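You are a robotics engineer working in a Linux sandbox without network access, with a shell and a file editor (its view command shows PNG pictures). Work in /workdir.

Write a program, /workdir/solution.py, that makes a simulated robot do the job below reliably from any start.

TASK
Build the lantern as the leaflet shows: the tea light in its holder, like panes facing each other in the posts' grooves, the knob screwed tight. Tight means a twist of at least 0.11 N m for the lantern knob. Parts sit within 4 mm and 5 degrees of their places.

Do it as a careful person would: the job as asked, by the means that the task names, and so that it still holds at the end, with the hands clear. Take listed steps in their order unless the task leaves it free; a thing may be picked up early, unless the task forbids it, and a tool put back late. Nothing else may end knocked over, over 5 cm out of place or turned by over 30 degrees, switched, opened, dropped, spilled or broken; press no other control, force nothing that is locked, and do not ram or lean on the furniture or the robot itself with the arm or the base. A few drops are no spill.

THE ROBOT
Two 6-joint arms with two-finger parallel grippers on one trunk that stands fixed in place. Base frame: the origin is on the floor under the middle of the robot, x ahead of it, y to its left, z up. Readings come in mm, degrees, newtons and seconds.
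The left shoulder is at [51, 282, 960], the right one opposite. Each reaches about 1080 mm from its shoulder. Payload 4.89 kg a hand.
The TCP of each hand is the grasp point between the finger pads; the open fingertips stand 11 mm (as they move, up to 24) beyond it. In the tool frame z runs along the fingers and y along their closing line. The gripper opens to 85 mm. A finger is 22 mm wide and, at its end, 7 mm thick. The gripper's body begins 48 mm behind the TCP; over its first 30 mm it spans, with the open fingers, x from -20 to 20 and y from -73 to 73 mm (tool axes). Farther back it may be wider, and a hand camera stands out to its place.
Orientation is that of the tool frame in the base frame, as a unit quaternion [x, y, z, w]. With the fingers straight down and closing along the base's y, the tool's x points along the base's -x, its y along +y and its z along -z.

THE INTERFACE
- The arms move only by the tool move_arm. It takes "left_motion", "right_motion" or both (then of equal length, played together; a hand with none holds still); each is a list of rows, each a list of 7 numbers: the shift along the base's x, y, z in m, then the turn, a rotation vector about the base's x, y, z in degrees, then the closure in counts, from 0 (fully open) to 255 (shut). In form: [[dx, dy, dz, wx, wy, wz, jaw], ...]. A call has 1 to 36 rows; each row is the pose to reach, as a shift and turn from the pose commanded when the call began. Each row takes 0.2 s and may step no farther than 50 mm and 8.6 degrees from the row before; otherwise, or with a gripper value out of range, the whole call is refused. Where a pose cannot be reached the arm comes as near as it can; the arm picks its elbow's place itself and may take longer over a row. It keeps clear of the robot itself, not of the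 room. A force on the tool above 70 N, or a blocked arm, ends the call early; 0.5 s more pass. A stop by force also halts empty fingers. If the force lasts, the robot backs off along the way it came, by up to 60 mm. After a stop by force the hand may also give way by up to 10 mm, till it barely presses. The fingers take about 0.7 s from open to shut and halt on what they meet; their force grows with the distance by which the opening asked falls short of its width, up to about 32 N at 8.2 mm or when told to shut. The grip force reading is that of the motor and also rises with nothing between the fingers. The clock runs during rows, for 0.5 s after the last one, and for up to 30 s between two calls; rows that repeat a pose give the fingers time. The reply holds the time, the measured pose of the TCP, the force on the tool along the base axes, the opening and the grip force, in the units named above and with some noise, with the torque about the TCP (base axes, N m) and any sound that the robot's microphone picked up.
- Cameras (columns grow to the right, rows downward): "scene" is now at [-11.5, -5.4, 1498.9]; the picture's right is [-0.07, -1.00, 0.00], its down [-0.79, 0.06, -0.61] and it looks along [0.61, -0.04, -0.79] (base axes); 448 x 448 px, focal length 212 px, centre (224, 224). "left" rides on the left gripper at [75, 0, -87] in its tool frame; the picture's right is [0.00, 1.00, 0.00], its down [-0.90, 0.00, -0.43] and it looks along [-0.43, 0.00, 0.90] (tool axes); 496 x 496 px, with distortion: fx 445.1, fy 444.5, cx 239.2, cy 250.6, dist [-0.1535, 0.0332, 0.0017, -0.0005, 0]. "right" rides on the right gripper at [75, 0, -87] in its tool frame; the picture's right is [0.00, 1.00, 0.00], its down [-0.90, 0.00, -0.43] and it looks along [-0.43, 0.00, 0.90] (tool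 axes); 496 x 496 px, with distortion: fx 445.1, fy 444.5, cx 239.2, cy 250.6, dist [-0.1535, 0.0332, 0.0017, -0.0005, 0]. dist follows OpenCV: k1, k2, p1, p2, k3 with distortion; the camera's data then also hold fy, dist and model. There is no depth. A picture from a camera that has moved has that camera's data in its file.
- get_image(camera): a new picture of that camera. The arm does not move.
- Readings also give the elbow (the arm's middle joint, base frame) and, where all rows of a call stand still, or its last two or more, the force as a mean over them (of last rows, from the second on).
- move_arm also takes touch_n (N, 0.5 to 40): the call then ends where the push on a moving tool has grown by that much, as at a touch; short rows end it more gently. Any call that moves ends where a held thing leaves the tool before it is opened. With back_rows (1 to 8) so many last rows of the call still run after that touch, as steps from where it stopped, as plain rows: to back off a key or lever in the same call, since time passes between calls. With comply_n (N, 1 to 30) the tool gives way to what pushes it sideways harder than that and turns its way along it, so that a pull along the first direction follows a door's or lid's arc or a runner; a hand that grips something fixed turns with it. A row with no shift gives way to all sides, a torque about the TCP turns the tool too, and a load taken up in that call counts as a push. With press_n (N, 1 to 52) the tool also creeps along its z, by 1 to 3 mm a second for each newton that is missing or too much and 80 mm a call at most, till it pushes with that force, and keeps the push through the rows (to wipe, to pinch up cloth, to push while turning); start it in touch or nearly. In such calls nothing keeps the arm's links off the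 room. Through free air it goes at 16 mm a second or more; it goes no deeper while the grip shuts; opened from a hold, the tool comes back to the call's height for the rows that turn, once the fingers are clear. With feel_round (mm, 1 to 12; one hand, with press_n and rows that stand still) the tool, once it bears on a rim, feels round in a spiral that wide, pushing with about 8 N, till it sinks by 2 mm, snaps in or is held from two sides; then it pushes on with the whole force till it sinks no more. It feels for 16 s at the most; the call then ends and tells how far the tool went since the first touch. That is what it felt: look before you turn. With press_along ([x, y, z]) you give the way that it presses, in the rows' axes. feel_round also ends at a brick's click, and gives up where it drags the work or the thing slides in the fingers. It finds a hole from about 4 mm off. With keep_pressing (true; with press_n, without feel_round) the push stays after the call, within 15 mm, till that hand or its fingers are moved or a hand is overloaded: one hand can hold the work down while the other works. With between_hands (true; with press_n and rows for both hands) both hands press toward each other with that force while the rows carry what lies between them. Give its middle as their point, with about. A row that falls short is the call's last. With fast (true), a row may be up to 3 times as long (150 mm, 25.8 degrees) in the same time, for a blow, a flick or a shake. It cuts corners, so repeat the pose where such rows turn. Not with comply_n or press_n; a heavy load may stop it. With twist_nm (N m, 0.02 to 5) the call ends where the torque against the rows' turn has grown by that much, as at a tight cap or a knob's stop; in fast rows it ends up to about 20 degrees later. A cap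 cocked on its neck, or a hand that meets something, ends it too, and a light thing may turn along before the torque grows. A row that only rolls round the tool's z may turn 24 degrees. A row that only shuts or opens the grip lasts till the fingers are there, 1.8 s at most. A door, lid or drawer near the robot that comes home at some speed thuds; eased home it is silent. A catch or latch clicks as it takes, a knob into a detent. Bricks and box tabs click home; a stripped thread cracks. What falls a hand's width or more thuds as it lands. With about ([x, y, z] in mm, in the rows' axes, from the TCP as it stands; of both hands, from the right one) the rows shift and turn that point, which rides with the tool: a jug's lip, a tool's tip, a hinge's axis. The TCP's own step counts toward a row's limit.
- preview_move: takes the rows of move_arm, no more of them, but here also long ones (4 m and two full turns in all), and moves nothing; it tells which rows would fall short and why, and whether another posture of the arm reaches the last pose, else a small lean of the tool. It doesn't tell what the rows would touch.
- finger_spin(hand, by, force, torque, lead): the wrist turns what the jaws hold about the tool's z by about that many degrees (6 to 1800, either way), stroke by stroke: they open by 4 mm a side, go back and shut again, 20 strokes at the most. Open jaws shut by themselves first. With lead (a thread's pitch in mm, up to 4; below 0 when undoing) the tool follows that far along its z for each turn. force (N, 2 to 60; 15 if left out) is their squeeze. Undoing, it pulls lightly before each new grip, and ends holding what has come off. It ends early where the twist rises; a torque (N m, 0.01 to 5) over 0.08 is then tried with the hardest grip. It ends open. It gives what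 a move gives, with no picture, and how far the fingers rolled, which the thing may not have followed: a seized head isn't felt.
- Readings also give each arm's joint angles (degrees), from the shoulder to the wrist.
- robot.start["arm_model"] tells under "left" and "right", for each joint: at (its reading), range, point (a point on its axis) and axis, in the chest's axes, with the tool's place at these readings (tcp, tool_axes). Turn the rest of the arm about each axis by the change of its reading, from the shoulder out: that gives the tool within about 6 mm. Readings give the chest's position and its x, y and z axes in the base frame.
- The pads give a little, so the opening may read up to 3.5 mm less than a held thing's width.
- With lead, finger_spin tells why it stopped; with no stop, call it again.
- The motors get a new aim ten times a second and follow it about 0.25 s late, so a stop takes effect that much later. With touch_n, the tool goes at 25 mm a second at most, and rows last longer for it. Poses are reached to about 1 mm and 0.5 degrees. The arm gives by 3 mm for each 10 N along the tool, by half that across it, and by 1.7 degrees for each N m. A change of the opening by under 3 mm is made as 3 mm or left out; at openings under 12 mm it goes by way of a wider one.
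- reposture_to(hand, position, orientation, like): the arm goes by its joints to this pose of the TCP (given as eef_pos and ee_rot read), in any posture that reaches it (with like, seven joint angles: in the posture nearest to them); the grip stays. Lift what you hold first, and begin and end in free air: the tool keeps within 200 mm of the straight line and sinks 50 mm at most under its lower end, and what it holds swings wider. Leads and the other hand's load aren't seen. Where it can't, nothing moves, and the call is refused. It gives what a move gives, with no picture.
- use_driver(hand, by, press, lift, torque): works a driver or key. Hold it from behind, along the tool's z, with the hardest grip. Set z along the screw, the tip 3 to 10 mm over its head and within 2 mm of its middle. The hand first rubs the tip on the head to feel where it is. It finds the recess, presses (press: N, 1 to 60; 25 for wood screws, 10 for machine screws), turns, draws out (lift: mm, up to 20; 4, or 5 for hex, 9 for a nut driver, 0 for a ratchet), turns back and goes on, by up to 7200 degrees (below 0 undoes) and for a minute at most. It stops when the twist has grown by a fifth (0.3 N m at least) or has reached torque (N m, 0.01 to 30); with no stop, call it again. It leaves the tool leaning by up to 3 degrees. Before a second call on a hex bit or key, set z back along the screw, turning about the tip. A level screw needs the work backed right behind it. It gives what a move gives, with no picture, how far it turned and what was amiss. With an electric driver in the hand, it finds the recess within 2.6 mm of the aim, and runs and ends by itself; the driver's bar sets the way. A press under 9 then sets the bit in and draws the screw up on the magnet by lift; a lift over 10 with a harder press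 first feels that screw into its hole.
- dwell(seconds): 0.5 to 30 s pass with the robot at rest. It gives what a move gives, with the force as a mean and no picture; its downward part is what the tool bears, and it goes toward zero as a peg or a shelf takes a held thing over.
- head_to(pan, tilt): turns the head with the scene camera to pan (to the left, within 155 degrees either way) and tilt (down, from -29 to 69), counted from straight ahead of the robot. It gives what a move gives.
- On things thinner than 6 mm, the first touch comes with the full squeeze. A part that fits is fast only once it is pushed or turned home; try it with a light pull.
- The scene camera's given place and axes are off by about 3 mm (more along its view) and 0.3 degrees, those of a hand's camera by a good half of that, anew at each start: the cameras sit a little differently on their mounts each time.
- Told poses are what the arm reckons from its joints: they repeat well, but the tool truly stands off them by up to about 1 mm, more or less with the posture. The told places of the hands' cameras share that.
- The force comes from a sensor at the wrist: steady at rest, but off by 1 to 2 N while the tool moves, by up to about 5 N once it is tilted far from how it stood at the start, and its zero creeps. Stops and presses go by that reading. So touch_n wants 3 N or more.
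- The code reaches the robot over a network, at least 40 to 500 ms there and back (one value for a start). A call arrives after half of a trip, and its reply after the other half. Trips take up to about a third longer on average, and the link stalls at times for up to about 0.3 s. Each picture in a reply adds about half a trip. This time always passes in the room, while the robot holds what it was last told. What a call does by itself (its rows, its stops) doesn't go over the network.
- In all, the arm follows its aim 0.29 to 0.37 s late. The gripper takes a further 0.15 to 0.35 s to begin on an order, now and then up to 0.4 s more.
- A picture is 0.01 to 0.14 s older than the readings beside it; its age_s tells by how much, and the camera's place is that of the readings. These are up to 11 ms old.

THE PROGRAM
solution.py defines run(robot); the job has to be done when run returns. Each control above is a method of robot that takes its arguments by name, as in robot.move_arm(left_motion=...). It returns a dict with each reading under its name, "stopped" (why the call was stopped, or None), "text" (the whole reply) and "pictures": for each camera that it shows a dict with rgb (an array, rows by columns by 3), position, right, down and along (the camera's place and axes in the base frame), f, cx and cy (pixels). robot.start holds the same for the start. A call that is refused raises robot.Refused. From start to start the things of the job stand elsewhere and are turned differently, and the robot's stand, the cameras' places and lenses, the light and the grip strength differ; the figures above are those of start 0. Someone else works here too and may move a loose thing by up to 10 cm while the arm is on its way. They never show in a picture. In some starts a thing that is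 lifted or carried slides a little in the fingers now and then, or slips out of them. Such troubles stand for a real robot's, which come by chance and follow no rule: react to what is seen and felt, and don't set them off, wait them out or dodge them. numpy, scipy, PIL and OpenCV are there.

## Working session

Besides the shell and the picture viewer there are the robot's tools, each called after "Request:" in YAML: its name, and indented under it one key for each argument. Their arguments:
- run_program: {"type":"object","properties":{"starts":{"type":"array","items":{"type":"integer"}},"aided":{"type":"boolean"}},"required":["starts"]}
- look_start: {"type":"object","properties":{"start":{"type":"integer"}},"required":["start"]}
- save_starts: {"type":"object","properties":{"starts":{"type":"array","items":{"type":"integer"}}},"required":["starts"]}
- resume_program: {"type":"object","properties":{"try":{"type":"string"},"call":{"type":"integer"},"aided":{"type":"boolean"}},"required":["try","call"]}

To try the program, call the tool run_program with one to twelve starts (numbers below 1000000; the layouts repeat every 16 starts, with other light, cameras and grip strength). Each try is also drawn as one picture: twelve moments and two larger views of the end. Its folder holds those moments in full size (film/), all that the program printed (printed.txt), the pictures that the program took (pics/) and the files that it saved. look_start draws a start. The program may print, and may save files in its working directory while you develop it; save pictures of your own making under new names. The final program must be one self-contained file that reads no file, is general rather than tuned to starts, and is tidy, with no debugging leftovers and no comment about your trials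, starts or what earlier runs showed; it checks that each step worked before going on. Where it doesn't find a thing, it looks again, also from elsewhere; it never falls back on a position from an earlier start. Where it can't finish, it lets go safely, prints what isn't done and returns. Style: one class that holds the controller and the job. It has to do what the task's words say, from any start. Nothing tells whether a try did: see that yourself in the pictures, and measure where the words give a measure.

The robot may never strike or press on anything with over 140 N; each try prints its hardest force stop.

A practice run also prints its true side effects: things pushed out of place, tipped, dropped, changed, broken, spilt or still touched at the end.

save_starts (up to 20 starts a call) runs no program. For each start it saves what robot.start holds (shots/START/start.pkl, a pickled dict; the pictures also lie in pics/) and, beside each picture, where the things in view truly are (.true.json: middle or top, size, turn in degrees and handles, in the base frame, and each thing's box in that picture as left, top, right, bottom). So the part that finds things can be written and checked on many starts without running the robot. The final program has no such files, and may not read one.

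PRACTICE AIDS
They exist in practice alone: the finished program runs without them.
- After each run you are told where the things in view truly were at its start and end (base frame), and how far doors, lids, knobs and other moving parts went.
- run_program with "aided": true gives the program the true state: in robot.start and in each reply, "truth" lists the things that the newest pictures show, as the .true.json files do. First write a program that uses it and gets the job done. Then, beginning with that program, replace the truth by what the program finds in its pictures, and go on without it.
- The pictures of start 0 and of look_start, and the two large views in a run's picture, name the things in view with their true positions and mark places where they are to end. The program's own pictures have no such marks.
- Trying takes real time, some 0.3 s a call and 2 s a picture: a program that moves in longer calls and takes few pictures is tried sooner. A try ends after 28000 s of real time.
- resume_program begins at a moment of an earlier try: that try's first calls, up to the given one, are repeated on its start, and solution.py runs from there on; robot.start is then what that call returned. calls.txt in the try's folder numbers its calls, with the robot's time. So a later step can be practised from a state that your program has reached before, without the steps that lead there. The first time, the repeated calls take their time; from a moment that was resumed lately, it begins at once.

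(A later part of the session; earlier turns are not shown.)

```bash
cd /workdir && awk 'length>120 {print FILENAME": "FNR": "$0}' src/*.py; cat src/a_geom.py src/b_vision.py | head -520
```

```text
src/c_plan.py: 122:     """Places on a pane's lower rim, as frames with x inward and z up from its face, each with its way off the middle."""
src/z_dev.py: 10:     def __init__(self, robot, count=0): self.r = robot; self.count = count; self.start = robot.start; self.Refused = robot.Refused
src/z_dev.py: 16:             if heard or (reply.get('stopped') and 'as much as was asked' not in reply['stopped']): LOG('   !!', self.count, reply.get('stopped'), heard)
src/z_dev.py: 26:         pickle.dump(self.snapshot(), open(name + '.pkl', 'wb')); self.note('== mark', name, 'real', round(time.time() - T0))
src/z_dev.py: 28:         return dict(hand=self.hand, mount=dict(self.mount), offset={k: v.copy() for k, v in self.offset.items()}, base=self.base and self.base.pose,
src/z_dev.py: 29:                     kit=[(t.kind, t.pose, t.home, t.placed) for t in self.kit], fixtures=[([s.corners for s in f.solids], f.pose) for f in self.fixtures],
src/z_dev.py: 30:                     held=next((k for k, t in enumerate(self.kit) if t is self.held), None), grip=self.grip, aim=dict(self.aim), jaw=dict(self.jaw),
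src/z_dev.py: 31:                     state={k: v for k, v in self.state.items() if k != 'pictures'}, count=self.robot.count, surveyed=self.surveyed)
src/z_dev.py: 39:         o = self.offset[self.hand].copy(); r = super().look_twice(near); self.doff = self.offset[self.hand] - o; return r
src/z_dev.py: 49:         finally: self.note('gap', self.gap(), self.state[self.hand + '_gripper_force'], self.state[self.hand + '_eef_pos'])
src/z_dev.py: 53:         finally: self.note('grip', s and round(s, 2), show(shift(-8 * Z) @ self.grip @ inverse(g) @ shift(8 * Z)), 'off', self.doff, 'at', show(inverse(self.target) @ self.tool() @ self.grip))
src/z_dev.py: 60:         self.note('MISHAP', traceback.format_exc().strip().split('\n')[-1], self.gap(), self.state[self.hand + '_eef_pos']); self.mark(f'mishap{self.robot.count:03d}'); super().set_back()
src/z_dev.py: 62:         p = thing.pose; super().find_again(thing); self.note('FOUND', thing.kind, show(thing.pose), 'moved', thing.pose[:3, 3] - p[:3, 3])
src/z_dev.py: 64:         super().locate(thing, target); self.note('placed', thing.kind, round(settle.last, 2), show(inverse(target) @ thing.pose))
src/z_dev.py: 68:         finally: self.note('knob', h and round(h, 2), round(settle.last, 2), 'roof', show(inverse(self.base.pose) @ self.the('roof').pose))
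src/z_dev.py: 74: for _n in ('survey','set_holder','set_light','set_posts','set_panes','set_frame','set_roof','set_knob','tighten_knob'): marked(_n)
src/z_dev.py: 77:     b.state = {**d['state'], **b.state}; b.hand=d['hand']; b.mount=dict(d['mount']); b.offset={k:v.copy() for k,v in d['offset'].items()}; b.aim=dict(d['aim']); b.jaw=dict(d['jaw'])
src/z_dev.py: 88:     self.note('HOOK', pane.kind, plan.hand, round(plan.cost), 'dir', plan.entry[:3, 2], 'at', (inverse(pane.pose) @ plan.shut @ shift(24 * Z))[:3, 3], 'slant', round(90 - angle(plan.entry[:3, 2], pane.pose[:3, 1])))
"""Builds the lantern kit: holder, tea light, posts, panes, top frame, roof, knob.

Lengths are in mm, angles in degrees, poses are 4 x 4 matrices in the robot's base frame.
A part's own frame has its origin in the middle of its underside and z up.
"""
import itertools
from contextlib import contextmanager, suppress
from functools import lru_cache
from types import SimpleNamespace as Record

import cv2
import numpy as np
from numpy.linalg import inv as inverse
from scipy import ndimage
from scipy.spatial import ConvexHull
from scipy.spatial.transform import Rotation

X, Y, Z = np.eye(3)


# ---------------------------------------------------------------- poses

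def pose(rotation=None, position=(0, 0, 0)):
    matrix = np.eye(4)
    matrix[:3, 3] = position
    if rotation is not None:
        matrix[:3, :3] = rotation
    return matrix


def turn(vector):
    """The pose that turns by a rotation vector."""
    return pose(Rotation.from_rotvec(vector, degrees=True).as_matrix())


def shift(vector):
    return pose(None, vector)


def apply(matrix, points):
    return np.asarray(points, float) @ matrix[:3, :3].T + matrix[:3, 3]


def turn_between(a, b):
    """The rotation vector, in base axes, that takes pose a's axes to pose b's."""
    return Rotation.from_matrix(b[:3, :3] @ a[:3, :3].T).as_rotvec(degrees=True)


def nudge(step, pivot=np.zeros(3)):
    """The pose that turns by step[3:] about a pivot and shifts by step[:3]."""
    return shift(pivot + step[:3]) @ turn(step[3:]) @ shift(-pivot)


def norm(vector):
    return np.linalg.norm(vector, axis=-1)


def angle(a, b):
    return np.degrees(np.arccos(np.clip(a @ b / norm(a) / norm(b), -1, 1)))


DOWN = turn(180 * Y)


# ---------------------------------------------------------------- shapes

def rectangle(half_x, half_y, z, x=0, y=0):
    return np.array([[x + a * half_x, y + b * half_y, z]
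                     for a, b in ((-1, -1), (1, -1), (1, 1), (-1, 1))], float)


def circle(radius, z, count=16):
    t = np.linspace(0, 2 * np.pi, count, endpoint=False)
    return np.c_[radius * np.cos(t), radius * np.sin(t), np.full(count, z)]


def solid(*corners):
    """A convex body: its corners, and its faces as rows (normal, offset)."""
    corners = np.vstack(corners)
    hull = ConvexHull(corners)
    return Record(corners=corners, triangles=hull.simplices,
                  faces=np.unique(hull.equations.round(5), axis=0))


def box(half_x, half_y, low, high, x=0, y=0):
    return solid(rectangle(half_x, half_y, low, x, y), rectangle(half_x, half_y, high, x, y))


def drum(radius, low, high):
    return solid(circle(radius, low), circle(radius, high))


def skin(solids, spacing):
    """Points spread over the surface of some solids."""
    points = []
    for piece in solids:
        for a, b, c in piece.corners[piece.triangles]:
            n = int(max(norm(a - b), norm(b - c), norm(c - a)) / spacing) + 1
            i, j = np.triu_indices(n + 1)
            points.append(a + np.outer(i, b - a) / n + np.outer(n - j, c - a) / n)
    points = np.vstack(points)
    return points[np.unique(np.round(points / spacing * 1.5), axis=0, return_index=True)[1]]


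def line(a, b, spacing=3.0):
    """Samples along a straight edge, as rows (point, tangent)."""
    a, b = np.asarray(a, float), np.asarray(b, float)
    length = norm(b - a)
    count = max(3, int(length / spacing))
    margin = min(1.5, length / 3) / length
    points = a + np.outer(np.linspace(margin, 1 - margin, count), b - a)
    return np.c_[points, np.tile((b - a) / length, (count, 1))]


def loop(corners, spacing=3.0):
    return np.vstack([line(a, b, spacing) for a, b in zip(corners, np.roll(corners, -1, 0))])


def rungs(lower, upper, spacing=4.0):
    return np.vstack([line(a, b, spacing) for a, b in zip(lower, upper)])


def ring(radius, z):
    points = circle(radius, z, int(radius * 2.5))
    return np.c_[points, np.cross(Z, points) / radius]


def shape(colour, solids, edges, height, symmetry, barrels=(), painted=None):
    """A part's model.

    It looks alike after each turn by `symmetry` degrees (0 if round). Barrels (radius, low, high)
    add the outlines of round walls; `painted` lists the solids that bear its colour, if not all do.
    """
    return Record(colour=colour, solids=solids, edges=np.vstack(edges), height=height, symmetry=symmetry,
                  barrels=barrels, skin=skin(solids, 6), paint=skin(painted or solids, 4))


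SOCKETS = rectangle(50, 50, 0)
BASE_TOP, RING_TOP, SOCKET_FLOOR = 24.0, 28.0, 6.0
HOLDER, HOLDER_FLOOR, LIGHT = 15.0, 2.8, 23.6
POST, PANE, FRAME, POCKET = 135.0, 105.0, 17.0, 10.0
PLUG, EAVE, CAP_FOOT, CAP_TOP, STUD_TOP = 7.5, 12.0, 40.3, 57.6, 67.8
KNOB, THREAD, PITCH, RACK = 28.0, 5.3, 1.0, 22.0


def post_shape():
    side = 8.85
    outline = np.array([(-side, -side), (side, -side), (side, -2.3), (4, -2.3), (4, 2.3), (side, 2.3),
                        (side, side), (2.3, side), (2.3, 4), (-2.3, 4), (-2.3, side), (-side, side)])
    low, high = (np.c_[outline, np.full(12, z)] for z in (0, POST))
    outer = np.abs(outline).max(1) == side
    rounded_top = high * (0.975, 0.975, 0.998)
    edges = [loop(rounded_top, 1.5), loop(rectangle(side, side, 0), 2), rungs(low[outer], high[outer], 6)]
    return shape("white", [box(8.7, 8.7, 0, POST - 0.2)], edges, POST, 360)


def pane_shape(colour):
    low, high = rectangle(45, 1.5, 0), rectangle(45, 1.5, PANE)
    border = [box(45, 1.5, PANE - 9, PANE), box(4, 1.5, 20, PANE, x=-41), box(4, 1.5, 20, PANE, x=41)]
    prints = [loop([(-35, y, 10), (35, y, 10), (35, y, PANE - 10), (-35, y, PANE - 10)], 5) for y in (-1.5, 1.5)]
    ends = [line((x, -1.2, z), (x, 1.2, z), 0.4) for x in (-45, 45) for z in (0, PANE)]
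    edges = [loop(low), loop(high), rungs(low, high)] + prints + ends
    return shape(colour, [box(45, 1.5, 0, PANE)], edges, PANE, 180, painted=border)


SHAPES = {
    "base": shape("brown", [box(66, 66, 0, BASE_TOP), drum(27, BASE_TOP, RING_TOP)],
                  [loop(rectangle(65.85, 65.85, BASE_TOP), 4)]
                  + [loop(rectangle(9.5, 9.5, BASE_TOP, x, y), 2.5) for x, y, _ in SOCKETS], BASE_TOP, 90),
    "holder": shape("gold", [drum(22, 0, HOLDER)], [ring(22, HOLDER), ring(19.75, HOLDER), ring(22, 0)],
                    HOLDER, 0, [(22, 1, HOLDER - 1)]),
    "light": shape("white", [drum(18.9, 0, LIGHT), drum(4, LIGHT, 41)], [ring(18.85, LIGHT), ring(18.85, 0)],
                   LIGHT, 0, [(18.9, 1, LIGHT - 1), (4.2, 27, 34)], [drum(18.9, 0, LIGHT)]),
    "post": post_shape(),
    "red pane": pane_shape("red"),
    "blue pane": pane_shape("blue"),
    "frame": shape("brown", [box(66, 14, 0, FRAME, y=s * 52) for s in (-1, 1)]
                   + [box(14, 66, 0, FRAME, x=s * 52) for s in (-1, 1)],
                   [loop(rectangle(half, half, z)) for half in (65.85, 38.1) for z in (0, FRAME)]
                   + [rungs(rectangle(66, 66, 0), rectangle(66, 66, FRAME))], FRAME, 90),
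    "roof": shape("green", [box(37, 37, 0, PLUG), box(18, 18, CAP_FOOT, CAP_TOP), drum(2.8, CAP_TOP, STUD_TOP),
                            solid(rectangle(70, 70, PLUG), rectangle(70, 70, EAVE), rectangle(18, 18, CAP_FOOT))],
                  [loop(rectangle(69.8, 69.8, EAVE), 4), loop(rectangle(69.8, 69.8, PLUG), 4),
                   loop(rectangle(17.8, 17.8, CAP_TOP), 2),
                   rungs(rectangle(17.8, 17.8, CAP_FOOT), rectangle(17.8, 17.8, CAP_TOP), 2)],
                  CAP_TOP, 90, [(2.8, CAP_TOP, STUD_TOP)]),
    "knob": shape("gold", [drum(9, 0, 11), solid(circle(9, 11), circle(14, 13), circle(14, 24.5), circle(9, KNOB))],
                  [ring(14, 24.5), ring(14, 13), ring(9, 0), ring(3.3, 0)], KNOB, 0, [(14, 13, 24.5), (9, 0, 11)]),
}


LEAVES = {"red pane": [(21, 67), (15, 46), (-15, 38), (21, 17)],
          "blue pane": [(-11, 90), (15, 90), (-27, 68), (-3, 16), (27, 19)]}


def part(kind, where):
    return Record(kind=kind, shape=SHAPES[kind], solids=SHAPES[kind].solids, pose=where, home=where, placed=False)


def middle(thing):
    return apply(thing.pose, thing.shape.height / 2 * Z)


def bottom(thing):
    return apply(thing.pose, thing.shape.skin)[:, 2].min()


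def sits(thing, place):
    """Whether a part is at a place, well within what the job allows."""
    off = middle(thing) - apply(place, thing.shape.height / 2 * Z)
    return norm(off) < 3 and norm(turn_between(place, thing.pose)) < 4.5


def fallen(thing):
    return tilt(thing.pose) > 25


def resting_poses(kind):
    """The ways in which a part may come to rest: upright, lying, aslant, upside down or askew in its slot."""
    tilts = {"post": (90, 102, 78), "knob": (90, 69, 180), "light": (90,),
             "red pane": (12, -12), "blue pane": (12, -12)}.get(kind, ())
    lying = [turn(degrees * Y) @ shift(-SHAPES[kind].height / 2 * Z) for degrees in tilts]
    return [np.eye(4)] + [raised(where, -bottom(part(kind, where))) for where in lying]


def end_for_end(thing):
    """The pose of a part with its ends exchanged. A post then looks the same."""
    return thing.pose @ shift(thing.shape.height * Z) @ turn(180 * (X + Y) / np.sqrt(2))


def tip_reach(gap):
    """How far the fingertips stand beyond the TCP."""
    return np.interp(gap, [20, 27, 43, 60, 85], [24.2, 24.0, 22.1, 18.8, 11.0])


@lru_cache(maxsize=None)
def gripper(gap):
    """The hand's solids in the tool frame: fingers and palm, then camera and wrist."""
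    tip, half = tip_reach(gap), gap / 2
    fingers = [solid(rectangle(15, 23, -49), rectangle(20, 43, -85), rectangle(38, 38, -105))]
    for s in (-1, 1):
        def slab(half_x, inner, outer, z):
            return rectangle(half_x, (outer - inner) / 2, z, y=s * (inner + outer) / 2)
        fingers += [solid(slab(11, half, half + 7.5, tip), slab(11, half, half + 7.5, tip - 38)),
                    solid(slab(8, half + 7, half + 14, tip - 6), slab(8, half + 7, half + 14, tip - 38)),
                    solid(slab(15, half + 2, half + 18, tip - 37), slab(17, half + 2, half + 34, tip - 45),
                          slab(20, 6, 65 + gap / 10, -70 - gap / 4), slab(20, 6, 45, -95))]
    rear = [box(34, 14, -125, -84, x=66), box(14, 19, -123, -85, x=-43), drum(42, -290, -105)]
    return Record(fingers=fingers, solids=fingers + rear)


@lru_cache(maxsize=None)
def gripper_skin(gap):
    return skin(gripper(gap).solids, 7)


def body(solids, where):
    return Record(solids=solids, pose=where)


def hidden(eye, points, bodies):
    """Which points some body (anything with solids and a pose) hides from the eye."""
    result = np.zeros(len(points), bool)
    for other in bodies:
        local = inverse(other.pose)
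        start, ends = apply(local, eye), apply(local, points)
        for piece in other.solids:
            normals, offsets = piece.faces[:, :3], piece.faces[:, 3] + 0.15
            a, b = normals @ start + offsets, ends @ normals.T + offsets
            with np.errstate(divide="ignore", invalid="ignore"):
                crossing = a / (a - b)
            enter = np.where(a > 0, np.where(b < a, crossing, np.inf), 0).max(1)
            leave = np.where((a <= 0) & (b > 0), crossing, 1).min(1)
            result |= enter < leave
    return result


def clearance(points, bodies):
    """A lower bound, up to 20 mm, on the distance from the points to the bodies; negative inside."""
    least, low, high = 20.0, points.min(0) - 20, points.max(0) + 20
    for other in bodies:
        for piece in other.solids:
            corners = apply(other.pose, piece.corners)
            if np.all(corners.min(0) < high) and np.all(corners.max(0) > low):
                near = points[np.all((points > corners.min(0) - 20) & (points < corners.max(0) + 20), 1)]
                if len(near):
                    local = apply(inverse(other.pose), near)
                    least = min(least, (local @ piece.faces[:, :3].T + piece.faces[:, 3]).max(1).min())
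    return least


# ---------------------------------------------------------------- the arms

SIDE = {"left": 1, "right": -1}
OTHER = {"left": "right", "right": "left"}
FULL_STRETCH, FULL_ROLL, LOWEST_FOREARM = 811.0, 170.0, 850.0
CAMERA = shift((75, 0, -87.5)) @ turn(-25.5 * Y) @ turn(90 * Z)


def shoulder(hand):
    return np.array([60.0, 420.0 * SIDE[hand], 960.0])


def posture(hand, tool):
    """How far the arm stretches for a pose of the tool, how far its wrist rolls, and how high its forearm ends."""
    wrist = tool[:3, 3] - 242 * tool[:3, 2] - shoulder(hand)
    heading = np.arctan2(wrist[1], wrist[0]) + SIDE[hand] * np.arcsin(134 / max(norm(wrist[:2]), 135))
    ahead = np.array([np.cos(heading), np.sin(heading), 0])
    link = np.cross(tool[:3, 2], np.cross(Z, ahead))
    link /= norm(link)
    forearm_end = wrist - 100 * link
    roll = np.arctan2(np.cross(tool[:3, 0], link) @ tool[:3, 2], -link @ tool[:3, 0])
    return Record(stretch=np.hypot(forearm_end @ ahead, forearm_end[2]), roll=np.degrees(roll),
                  height=(shoulder(hand) + forearm_end)[2])


def reachable(hand, tool):
    arm = posture(hand, tool)
    return 280 < arm.stretch < FULL_STRETCH - 4 and abs(arm.roll) < FULL_ROLL and arm.height > LOWEST_FOREARM


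def drawn_in(hand, tool):
    """The pose, moved level toward the shoulder as far as the arm's reach asks."""
    inward = (shoulder(hand) - tool[:3, 3]) * (1, 1, 0)
    for _ in range(20):
        excess = posture(hand, tool).stretch - FULL_STRETCH
        if excess < 0:
            break
        tool = shift((excess + 1) * inward / norm(inward)) @ tool
    return tool


def glide(hand, start, goal, step):
    """Poses at most a step apart from start to goal, turning the way that the wrist can."""
    rolls = np.array([posture(hand, end).roll for end in (start, goal)])
    if abs(rolls[1] - rolls[0]) < 20:
        rolls[:] = 0
    first, last = (end @ turn(-roll * Z) for end, roll in zip((start, goal), rolls))
    way, swing = goal[:3, 3] - start[:3, 3], turn_between(first, last)
    count = 1 + int(max(norm(way) / step, (norm(swing) + abs(rolls[1] - rolls[0])) / min(7.0, step / 3)))
    return [pose((turn(t * swing) @ first @ turn(np.interp(t, (0, 1), rolls) * Z))[:3, :3], start[:3, 3] + t * way)
            for t in np.arange(1, count + 1) / count]


def pointing(yaw, lean):
    """The tool turned down, then leant about its closing line and turned about the vertical."""
    return turn(yaw * Z) @ turn(-lean * Y) @ DOWN


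def upright(where):
    """The same place and heading without any tilt."""
    return shift(where[:3, 3]) @ turn(np.degrees(np.arctan2(where[1, 0], where[0, 0])) * Z)


def tilt(where):
    return angle(where[:3, 2], Z)


def raised(where, height):
    return shift(height * Z) @ where
# ---------------------------------------------------------------- pictures

def project(view, points):
    """Pixel places of points, and whether they fall inside the picture."""
    local = apply(inverse(view.camera), points)
    depth = np.maximum(local[..., 2], 1.0)
    x, y = local[..., 0] / depth, local[..., 1] / depth
    k1, k2, p1, p2, k3 = view.dist
    r2 = np.minimum(x * x + y * y, 1.0)
    radial = 1 + r2 * (k1 + r2 * (k2 + r2 * k3))
    u = view.focal[0] * (x * radial + 2 * p1 * x * y + p2 * (r2 + 2 * x * x)) + view.centre[0]
    v = view.focal[1] * (y * radial + 2 * p2 * x * y + p1 * (r2 + 2 * y * y)) + view.centre[1]
    rows, columns = view.image.shape[:2]
    inside = (local[..., 2] > 30) & (u > 4) & (u < columns - 5) & (v > 4) & (v < rows - 5)
    return np.stack([u, v], -1), inside


def sample(image, pixels):
    return cv2.remap(image, pixels.astype(np.float32), None, cv2.INTER_LINEAR, borderMode=cv2.BORDER_REPLICATE)


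def rays(view, pixels):
    matrix = np.array([[view.focal[0], 0, view.centre[0]], [0, view.focal[1], view.centre[1]], [0, 0, 1]])
    flat = cv2.undistortPoints(np.asarray(pixels, float).reshape(-1, 1, 2), matrix, view.dist).reshape(-1, 2)
    return np.c_[flat, np.ones(len(flat))] @ view.camera[:3, :3].T


def make_view(picture, mount, hands):
    """A picture with its camera's pose, corrected by the mount, and the hands that may be in it."""
    axes = Rotation.from_matrix(np.array([picture["right"], picture["down"], picture["along"]]).T)
    told = pose(axes.as_matrix(), picture["position"])
    return Record(image=np.asarray(picture["rgb"], np.float32), told=told, mount=mount, camera=told @ mount,
                  focal=(picture["f"], picture.get("fy", picture["f"])), centre=(picture["cx"], picture["cy"]),
                  dist=np.array(picture.get("dist", [0] * 5), float), hands=hands, colours=None)


def ramp(values, zero, one):
    return np.clip((values - zero) / (one - zero), 0, 1)


def colour_maps(view):
    """How much each pixel looks like each of the parts' colours, judged against the pale green board."""
    if view.colours is None:
        logs = np.log(cv2.GaussianBlur(view.image, (0, 0), 0.7) + 4)
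        few = logs[::4, ::4].reshape(-1, 3)
        pale = few[(np.ptp(few, axis=1) < 0.36) & (few.mean(1) > np.percentile(few.mean(1), 90) - 0.5)]
        board = pale[pale[:, 0] - pale[:, 1] <= np.percentile(pale[:, 0] - pale[:, 1], 70)] if len(pale) else few
        logs -= np.median(board, 0)
        ceiling = np.log(260) - np.median(board, 0).mean()
        light, red, blue = logs.mean(2), logs[..., 0] - logs[..., 1], logs[..., 2] - logs[..., 1]
        lit, glare = ramp(light, -2.0, -1.6), ramp(view.image[..., 0], 235, 250)
        rows, columns = light.shape
        grid = np.stack(np.meshgrid(np.arange(2, columns, 4), np.arange(2, rows, 4)), -1)
        eye = view.camera[:3, 3]
        covered = hidden(eye, eye + 400 * rays(view, grid), view.hands).reshape(grid.shape[:2])
        covered = ndimage.binary_dilation(covered, iterations=2).astype(np.float32)
        view.colours = {
            "open": 1 - cv2.resize(covered, (columns, rows), interpolation=cv2.INTER_NEAREST),
            "brown": lit * ramp(red, 0.12, 0.22) * ramp(red, 0.7, 0.55) * ramp(red + blue, 0.0, 0.1),
            "gold": np.maximum(lit * ramp(blue, -0.3, -0.45) * ramp(red, -0.05, 0.05), glare * ramp(blue, -0.1, -0.2)),
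            "green": lit * ramp(red, -0.15, -0.3) * ramp(blue, -0.12, -0.25),
            "red": lit * ramp(red, 0.4, 0.6) * ramp(blue, -0.5, -0.3),
            "blue": lit * ramp(blue, 0.12, 0.25) * ramp(red, 0.15, 0.05),
            "white": ramp(blue, -0.2, -0.1) * np.maximum(ramp(light, -0.05, 0.15) * ramp(red, 0.02, 0.07),
                                                         glare * ramp(light, 0.4 * ceiling, 0.8 * ceiling)),
        }
    return view.colours


# ---------------------------------------------------------------- fitting models to edges

PROFILE_STEP = 0.5


def edges_in_view(view, thing, bodies, reach):
    """The thing's visible edge samples, with the picture's contrast across each up to `reach` pixels away."""
    eye = view.camera[:3, 3]
    edges = [thing.shape.edges]
    local_eye = apply(inverse(thing.pose), eye)
    for radius, low, high in thing.shape.barrels:
        spread = np.arccos(min(1.0, radius / max(norm(local_eye[:2]), 1e-6)))
        for bearing in np.arctan2(local_eye[1], local_eye[0]) + np.array([-spread, spread]):
            foot = radius * np.array([np.cos(bearing), np.sin(bearing), 0])
            edges.append(line(foot + low * Z, foot + high * Z, 1.2))
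    edges = np.vstack(edges)
    points, tangents = apply(thing.pose, edges[:, :3]), edges[:, 3:] @ thing.pose[:3, :3].T
    pixels, keep = project(view, points)
    along = project(view, points + tangents)[0] - pixels
    keep &= norm(along) > 0.12 * view.focal[0] / norm(points - eye)
    others = [other for other in bodies if other is not thing] + view.hands
    for margin in np.array([[1, 1, 0], [-1, -1, 0], [1, -1, 0], [-1, 1, 0]]) @ view.camera[:3, :3].T:
        keep[keep] = ~hidden(eye + 0.06 * norm(local_eye) * margin, points[keep], [thing])
        keep[keep] = ~hidden(eye, points[keep] + 0.8 * margin, others)
    points, pixels, along = points[keep], pixels[keep], along[keep]
    if len(points) == 0:
        return None
    along /= norm(along)[:, None]
    across = np.c_[-along[:, 1], along[:, 0]]
    offsets = np.arange(-reach - 1, reach + 1.01, PROFILE_STEP)
    track = pixels[:, None] + offsets[None, :, None] * across[:, None]
    profile = sum(sample(view.image, track + k * along[:, None]) for k in (-2, -1, 0, 1, 2)) / 5
    contrast = norm(profile[:, 4:] - profile[:, :-4]) / 2
    slope = np.stack([np.sum((project(view, points + 0.1 * axis)[0] - pixels) * across, 1) / 0.1
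                      for axis in np.eye(3)], 1)
    return Record(points=points, slope=slope, contrast=contrast, offsets=offsets[2:-2])


def motion_rows(found, frame):
    """Pixels by which each sample moves for a shift (mm) and a turn (degrees) in a frame."""
    lever = np.radians(np.cross(found.points - frame[:3, 3], found.slope))
    return np.c_[found.slope @ frame[:3, :3], lever @ frame[:3, :3]]


def strength(contrast):
    contrast = np.maximum(contrast - 2, 0)
    return contrast / (contrast + 8)


def nearest_edges(found, width):
    """For each sample, how far off the best nearby edge lies, and its strength."""
    c = found.contrast
    peak = (c[:, 1:-1] >= c[:, :-2]) & (c[:, 1:-1] > c[:, 2:])
    merit = peak * np.sqrt(c[:, 1:-1]) * np.exp(-0.5 * (found.offsets[1:-1] / width) ** 2)
    rows, k = np.arange(len(c)), merit.argmax(1) + 1
    before, top, after = c[rows, k - 1], c[rows, k], c[rows, k + 1]
    fine = 0.5 * (before - after) / np.minimum(before - 2 * top + after, -1e-6)
    return found.offsets[k] + PROFILE_STEP * np.clip(fine, -1, 1), strength(top) * (merit.max(1) > 0)


def best_step(founds, frame, spread):
    """The shift and turn in a frame, within about the spread, that lays the most samples on edges."""
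    rows = np.vstack([motion_rows(found, frame) for found in founds]) * spread
    merit = strength(np.vstack([found.contrast for found in founds]))
    offsets = founds[0].offsets
    merit = np.pad(merit - 0.5 * ndimage.uniform_filter1d(merit, 17, axis=1), ((0, 0), (1, 1)))
    random = np.random.default_rng(0)
    steps = np.vstack([np.zeros(6), random.normal(size=(1500, 6)) * 0.7])
    effect = np.sqrt((rows ** 2).mean(0)) + 1e-6
    blur = min(4.0, max(1.0, effect.max() / 2.5))
    for _ in range(7):
        smooth = ndimage.gaussian_filter1d(merit, blur / PROFILE_STEP, axis=1, mode="constant")
        index = np.rint((steps @ rows.T - offsets[0]) / PROFILE_STEP).astype(int) + 1
        score = smooth[np.arange(len(rows)), np.clip(index, 0, len(offsets) + 1)].mean(1)
        best = steps[np.argsort(-score * (1 - 0.01 * (steps ** 2).sum(1)))[:25]]
        scatter = np.minimum(0.6 * blur / effect, 0.3)
        steps = np.vstack([best, np.repeat(best, 24, 0) + random.normal(size=(600, 6)) * scatter])
        blur = max(0.5, blur * 0.65)
    return best[0] * spread


def own_frame(thing):
    """Level axes on top of a part, which is where it is best seen."""
    top = middle(thing) + abs(thing.pose[2, 2]) * thing.shape.height / 2 * Z
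    return pose(upright(thing.pose)[:3, :3], top)


def search(views, thing, bodies, spread, frame=None):
    """Moves the thing to where its edges match best. The spread is in the frame, or in the thing's own."""
    frame = own_frame(thing) if frame is None else frame
    for scale in (1.0, 0.3):
```

```bash
cd /workdir && cat src/c_plan.py
```

```text
# ---------------------------------------------------------------- grasps and routes

PAD, HOOK_GAP = 6.0, 30
SLANTS = (0, 15, 30, 40, 50, 58)
LEANS = (0, 8, 16, 24, 32, 40, 48, 60, -10, -20, -30, -40, -50, -60)


def grasp_style(width, opening, points, roll_step, depth, leans=LEANS):
    """How a part is held, and how deep it sinks into its place.

    The points, best first, are where the pads bear, PAD mm behind the fingertips.
    """
    grasps = []
    for (rank, point), roll, lean in itertools.product(enumerate(points), range(0, 360, roll_step), leans):
        tool = turn(roll * Z) @ shift(point) @ pointing(0, lean) @ shift((PAD - tip_reach(width)) * Z)
        cost = 4 * rank + (lean if lean >= 0 else 10 - 1.5 * lean)
        grasps.append(Record(tool=tool, cost=cost, axial=lean == 0 and point[:2] == (0, 0)))
    return Record(width=width, opening=opening, grasps=grasps, depth=depth)


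PANE_STYLE = grasp_style(3, 26, [(x, 0, PANE - z) for z in (24, 15) for x in (0, 16)], 180,
                         SOCKET_FLOOR + POST - BASE_TOP)
STYLES = {
    "holder": grasp_style(44, 58, [(0, 0, z) for z in (11.5, 13.5, 15.5)], 15, RING_TOP - BASE_TOP),
    "light": grasp_style(38, 52, [(0, 0, z) for z in (20, 22, 24)], 15, HOLDER - HOLDER_FLOOR),
    "post": grasp_style(18, 34, [(x, 0, POST - z) for z in (30, 45, 60) for x in (0, -4, 4)], 90,
                        BASE_TOP - SOCKET_FLOOR),
    "red pane": PANE_STYLE,
    "blue pane": PANE_STYLE,
    "frame": grasp_style(28, 44, [(0, y, z) for z in (8, 10) for y in (52, -52)], 90, POCKET),
    "roof": grasp_style(36, 54, [(0, 0, CAP_FOOT + z) for z in (7.5, 9.5, 12)], 90, PLUG),
    "knob": grasp_style(28, 44, [(0, 0, 17), (0, 0, 14), (4, 0, 18), (-4, 0, 18)], 15, STUD_TOP - CAP_TOP - THREAD,
                        LEANS + (120, 132, 140, -120, -132, -140)),
}


def rack_depth(thing):
    """How deep a loose part stands: posts and panes are in racks, the rest on the bench."""
    return RACK if thing.shape.height > 100 else 0.0


def alike(where, symmetry):
    """The poses in which a part looks the same as in the given one."""
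    return [where @ turn(roll * Z) for roll in range(0, 360, symmetry or 15)]


def stopovers(thing, slots):
    """The places (each a list of poses) for setting a part down on its way; on its side if it is upside down."""
    if tilt(thing.pose) < 150:
        return [alike(slot, 90 if thing.kind == "post" else thing.shape.symmetry) for slot in slots]
    spots = slots + [shift(np.r_[thing.pose[:2, 3], bottom(thing)])]
    return [alike(heading @ resting_poses(thing.kind)[1], 0) for spot in spots for heading in alike(spot, 45)]


def stance(thing):
    """The pose in which to take a part: upright, or squarely on its side, unless it really rests aslant."""
    if fallen(thing):
        roll = np.degrees(np.arctan2(thing.pose[2, 1], thing.pose[2, 0]))
        return thing.pose @ turn(((roll + 45) % 90 - 45) * Z)
    return upright(thing.pose) if tilt(thing.pose) < (2 if thing.kind == "roof" else 6) else thing.pose


def strain(hand, tools):
    """A cost for how near the arm comes to its limits at these poses; infinite beyond them.

    The last of its reach costs most, since that is needed to make up for a part that has slid.
    """
    cost = 0.0
    for tool in tools:
        if not reachable(hand, tool):
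            return np.inf
        arm = posture(hand, tool)
        reach = np.interp(FULL_STRETCH - arm.stretch, [0, 20, 70], [110, 9, 0])
        cost = max(cost, reach + abs(arm.roll) / 30 + max(0, 940 - arm.height) / 2)
    return cost


def hand_clearance(tool, gaps, obstacles):
    return min(clearance(apply(tool, gripper_skin(round(gap))), obstacles) for gap in gaps)


def shaft_clearance(tool, gaps, obstacles):
    """The least room that the hand has at a pose and on its way straight up from there."""
    room = hand_clearance(tool, gaps, obstacles)
    for height in range(15, 200, 15):
        if room > 0:
            room = min(room, hand_clearance(raised(tool, height), gaps[:1], obstacles) - 1)
    return room


def plan_transfer(thing, targets, obstacles, depth, axial=False, hands=tuple(SIDE), holders=()):
    """The easiest hand, grasp and target for taking a part from where it is to one of the targets.

    An axial grasp has the tool's axis on that of the part, so that the wrist can spin it.
    The holders are in the way at the start only.
    """
    style = STYLES[thing.kind]
    start, gaps = stance(thing), (style.opening, style.width)
    picks = []
    for hand, grasp in itertools.product(hands, (grasp for grasp in style.grasps if grasp.axial or not axial)):
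        tool = start @ grasp.tool
        picks.append((grasp.cost + strain(hand, [tool, raised(tool, 45)]), hand, grasp.tool))
    best = None
    for cost, hand, grasp in sorted(picks, key=lambda pick: pick[0]):
        if cost >= (best.cost if best else np.inf):
            break
        room = shaft_clearance(start @ grasp, gaps, [*obstacles, *holders])
        if room < 0.8:
            continue
        costs = [cost + 2 * max(0, 8 - room) + norm(turn_between(start, target)) / 60
                 + strain(hand, [target @ grasp, raised(target @ grasp, depth + 8)]) for target in targets]
        for k in np.argsort(costs):
            if costs[k] >= (best.cost if best else np.inf):
                break
            if shaft_clearance(targets[k] @ grasp, gaps, obstacles) > 0.8:
                best = Record(cost=costs[k], hand=hand, grasp=grasp, target=targets[k], depth=depth)
                break
    return best


def pane_rims(pane):
    """Places on a pane's lower rim, as frames with x inward and z up from its face, each with its way off the middle."""
    face = pane.pose @ shift(PANE / 2 * Z) @ turn(-np.copysign(90, pane.pose[2, 1]) * X)
    for heading, along in itertools.product(range(0, 360, 90), (0, -12, 12, -24, 24, -36, 36)):
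        yield face @ turn(heading * Z) @ shift((-PANE / 2 if heading % 180 else -45, along, -1.5)), abs(along)


def hook(rim, slant, depth, roll):
    """The tool's poses for slipping a slanting finger under a rim, and the grasp that shutting the fingers gives."""
    pad = rim @ pointing(0, 90 - slant) @ shift((-HOOK_GAP / 2, 0, depth - tip_reach(HOOK_GAP)))
    start, entry, under = (pad @ shift(back) @ turn(roll * Z) for back in ((3, 0, -45), (3, 0, -3), (-1, 0, 1)))
    shut = rim @ pointing(0, 90) @ shift((-1.5, 0, depth - tip_reach(3))) @ turn(roll * Z)
    return Record(start=start, entry=entry, under=under, shut=shut)


def plan_hook(pane, obstacles):
    """The easiest hand and way for picking a toppled pane up by a raised edge."""
    ways = []
    for (rim, off), slant, depth, roll in itertools.product(pane_rims(pane), SLANTS, (16, 12, 9, 6.5), (90, -90)):
        way = hook(rim, slant, depth, roll)
        for hand in SIDE:
            cost = strain(hand, [way.start, way.entry, raised(way.under, 80)])
            ways.append((cost + slant / 2 + 4 * (16 - depth) + off / 3, hand, way))
    best = None
    for cost, hand, way in sorted(ways, key=lambda entry: entry[0]):
        if cost >= (best.cost if best else np.inf):
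            break
        room = hand_clearance(way.entry, [HOOK_GAP], obstacles)
        if room > 0.8:
            others = [way.start] + [raised(way.under, height) for height in (0, 20, 40, 70, 100)]
            room = min(room, *(hand_clearance(tool, [HOOK_GAP], obstacles) for tool in others))
        cost += 6 * max(0, 5 - room)
        if room > 0.8 and cost < (best.cost if best else np.inf):
            best = Record(cost=cost, hand=hand, **vars(way))
    return best


def plan_setting(hand, grip, places, obstacles):
    """The easiest of the places (targets, depth) into which a hand can set a pane just as it holds it."""
    plans = []
    for target, depth in ((target, depth) for targets, depth in places for target in targets):
        tool = target @ inverse(grip)
        cost = strain(hand, [tool, raised(tool, depth + 8)]) + tilt(tool @ DOWN)
        if cost < 110 and shaft_clearance(tool, (PANE_STYLE.opening, PANE_STYLE.width), obstacles) > 3:
            plans.append(Record(cost=cost, hand=hand, target=target, depth=depth))
    return min(plans, key=lambda plan: plan.cost, default=None)


def plan_handover(kind, hand, grip, spot, places, obstacles):
    """How to hold a pane up at a spot so that the other hand can take it by its top to one of the places."""
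    offers = []
    for yaw, spin in itertools.product((90, -90, 60, -120, 120, -60), range(-90, 91, 30)):
        where = shift(spot) @ turn(yaw * Z) @ turn(spin * Y) @ shift(-PANE / 2 * Z)
        tool = where @ inverse(grip)
        giver = body(gripper(PANE_STYLE.opening).solids + [drum(75, -330, -130)], tool)
        cost = strain(hand, [tool, tool @ shift(-60 * Z)]) + abs(tilt(tool @ DOWN) - 55) / 3
        if cost < 110 and hand_clearance(tool, [PANE_STYLE.opening], obstacles) > 15:
            for targets, depth in places:
                plan = plan_transfer(part(kind, where), targets, obstacles, depth, hands=[OTHER[hand]], holders=[giver])
                if plan:
                    offers.append(Record(cost=cost + plan.cost, tool=tool, plan=plan))
                    break
    return min(offers, key=lambda offer: offer.cost, default=None)


def plan_route(hand, start, goal, points, obstacles, lowest):
    """A way up, across and down on which the points (in the tool frame) keep off the obstacles.

    On the way across they also stay above the height `lowest`. A short way may go straight.
    """
    least = min(0.5, *(clearance(apply(end, points), obstacles) - 1 for end in (start, goal)))
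    low = max(end[2, 3] + max(0, lowest - apply(end, points)[:, 2].min()) for end in (start, goal))
    ways = [([start, goal], [least])] if norm(goal[:2, 3] - start[:2, 3]) < 30 else []
    for height in np.arange(low, low + 320, 20):
        tops = [drawn_in(hand, raised(end, height - end[2, 3])) for end in (start, goal)]
        ways.append(([start, *tops, goal], [least, 18, least]))
    for corners, margins in ways:
        if all(clearance(apply(drawn_in(hand, tool), points), obstacles) >= margin
               for a, b, margin in zip(corners, corners[1:], margins) for tool in glide(hand, a, b, 18)):
            return corners
    return None


def aimed(attitude, target, distance):
    """The tool's pose with this attitude in which its camera looks straight at a target."""
    camera = attitude @ CAMERA
    return shift(target - distance * camera[:3, 2] - camera[:3, 3]) @ attitude


def vantages(target, distances):
    """Tool poses from which the hand's camera sees a target from above."""
    for distance, yaw, lean, sway in itertools.product(distances, range(0, 360, 30),
                                                       (-40, -25, -10, 5, 20), (0, -25, 25)):
        yield aimed(pointing(yaw, lean) @ turn(sway * X), target, distance)


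def side_vantages(hand, target):
    """Tool poses from which the hand's camera sees a target aslant from the hand's own side, the best first."""
    for distance, yaw in itertools.product((380, 430, 480, 540), (45, 58, 32)):
        yield aimed(pointing(-yaw * SIDE[hand], 35), target, distance)
```

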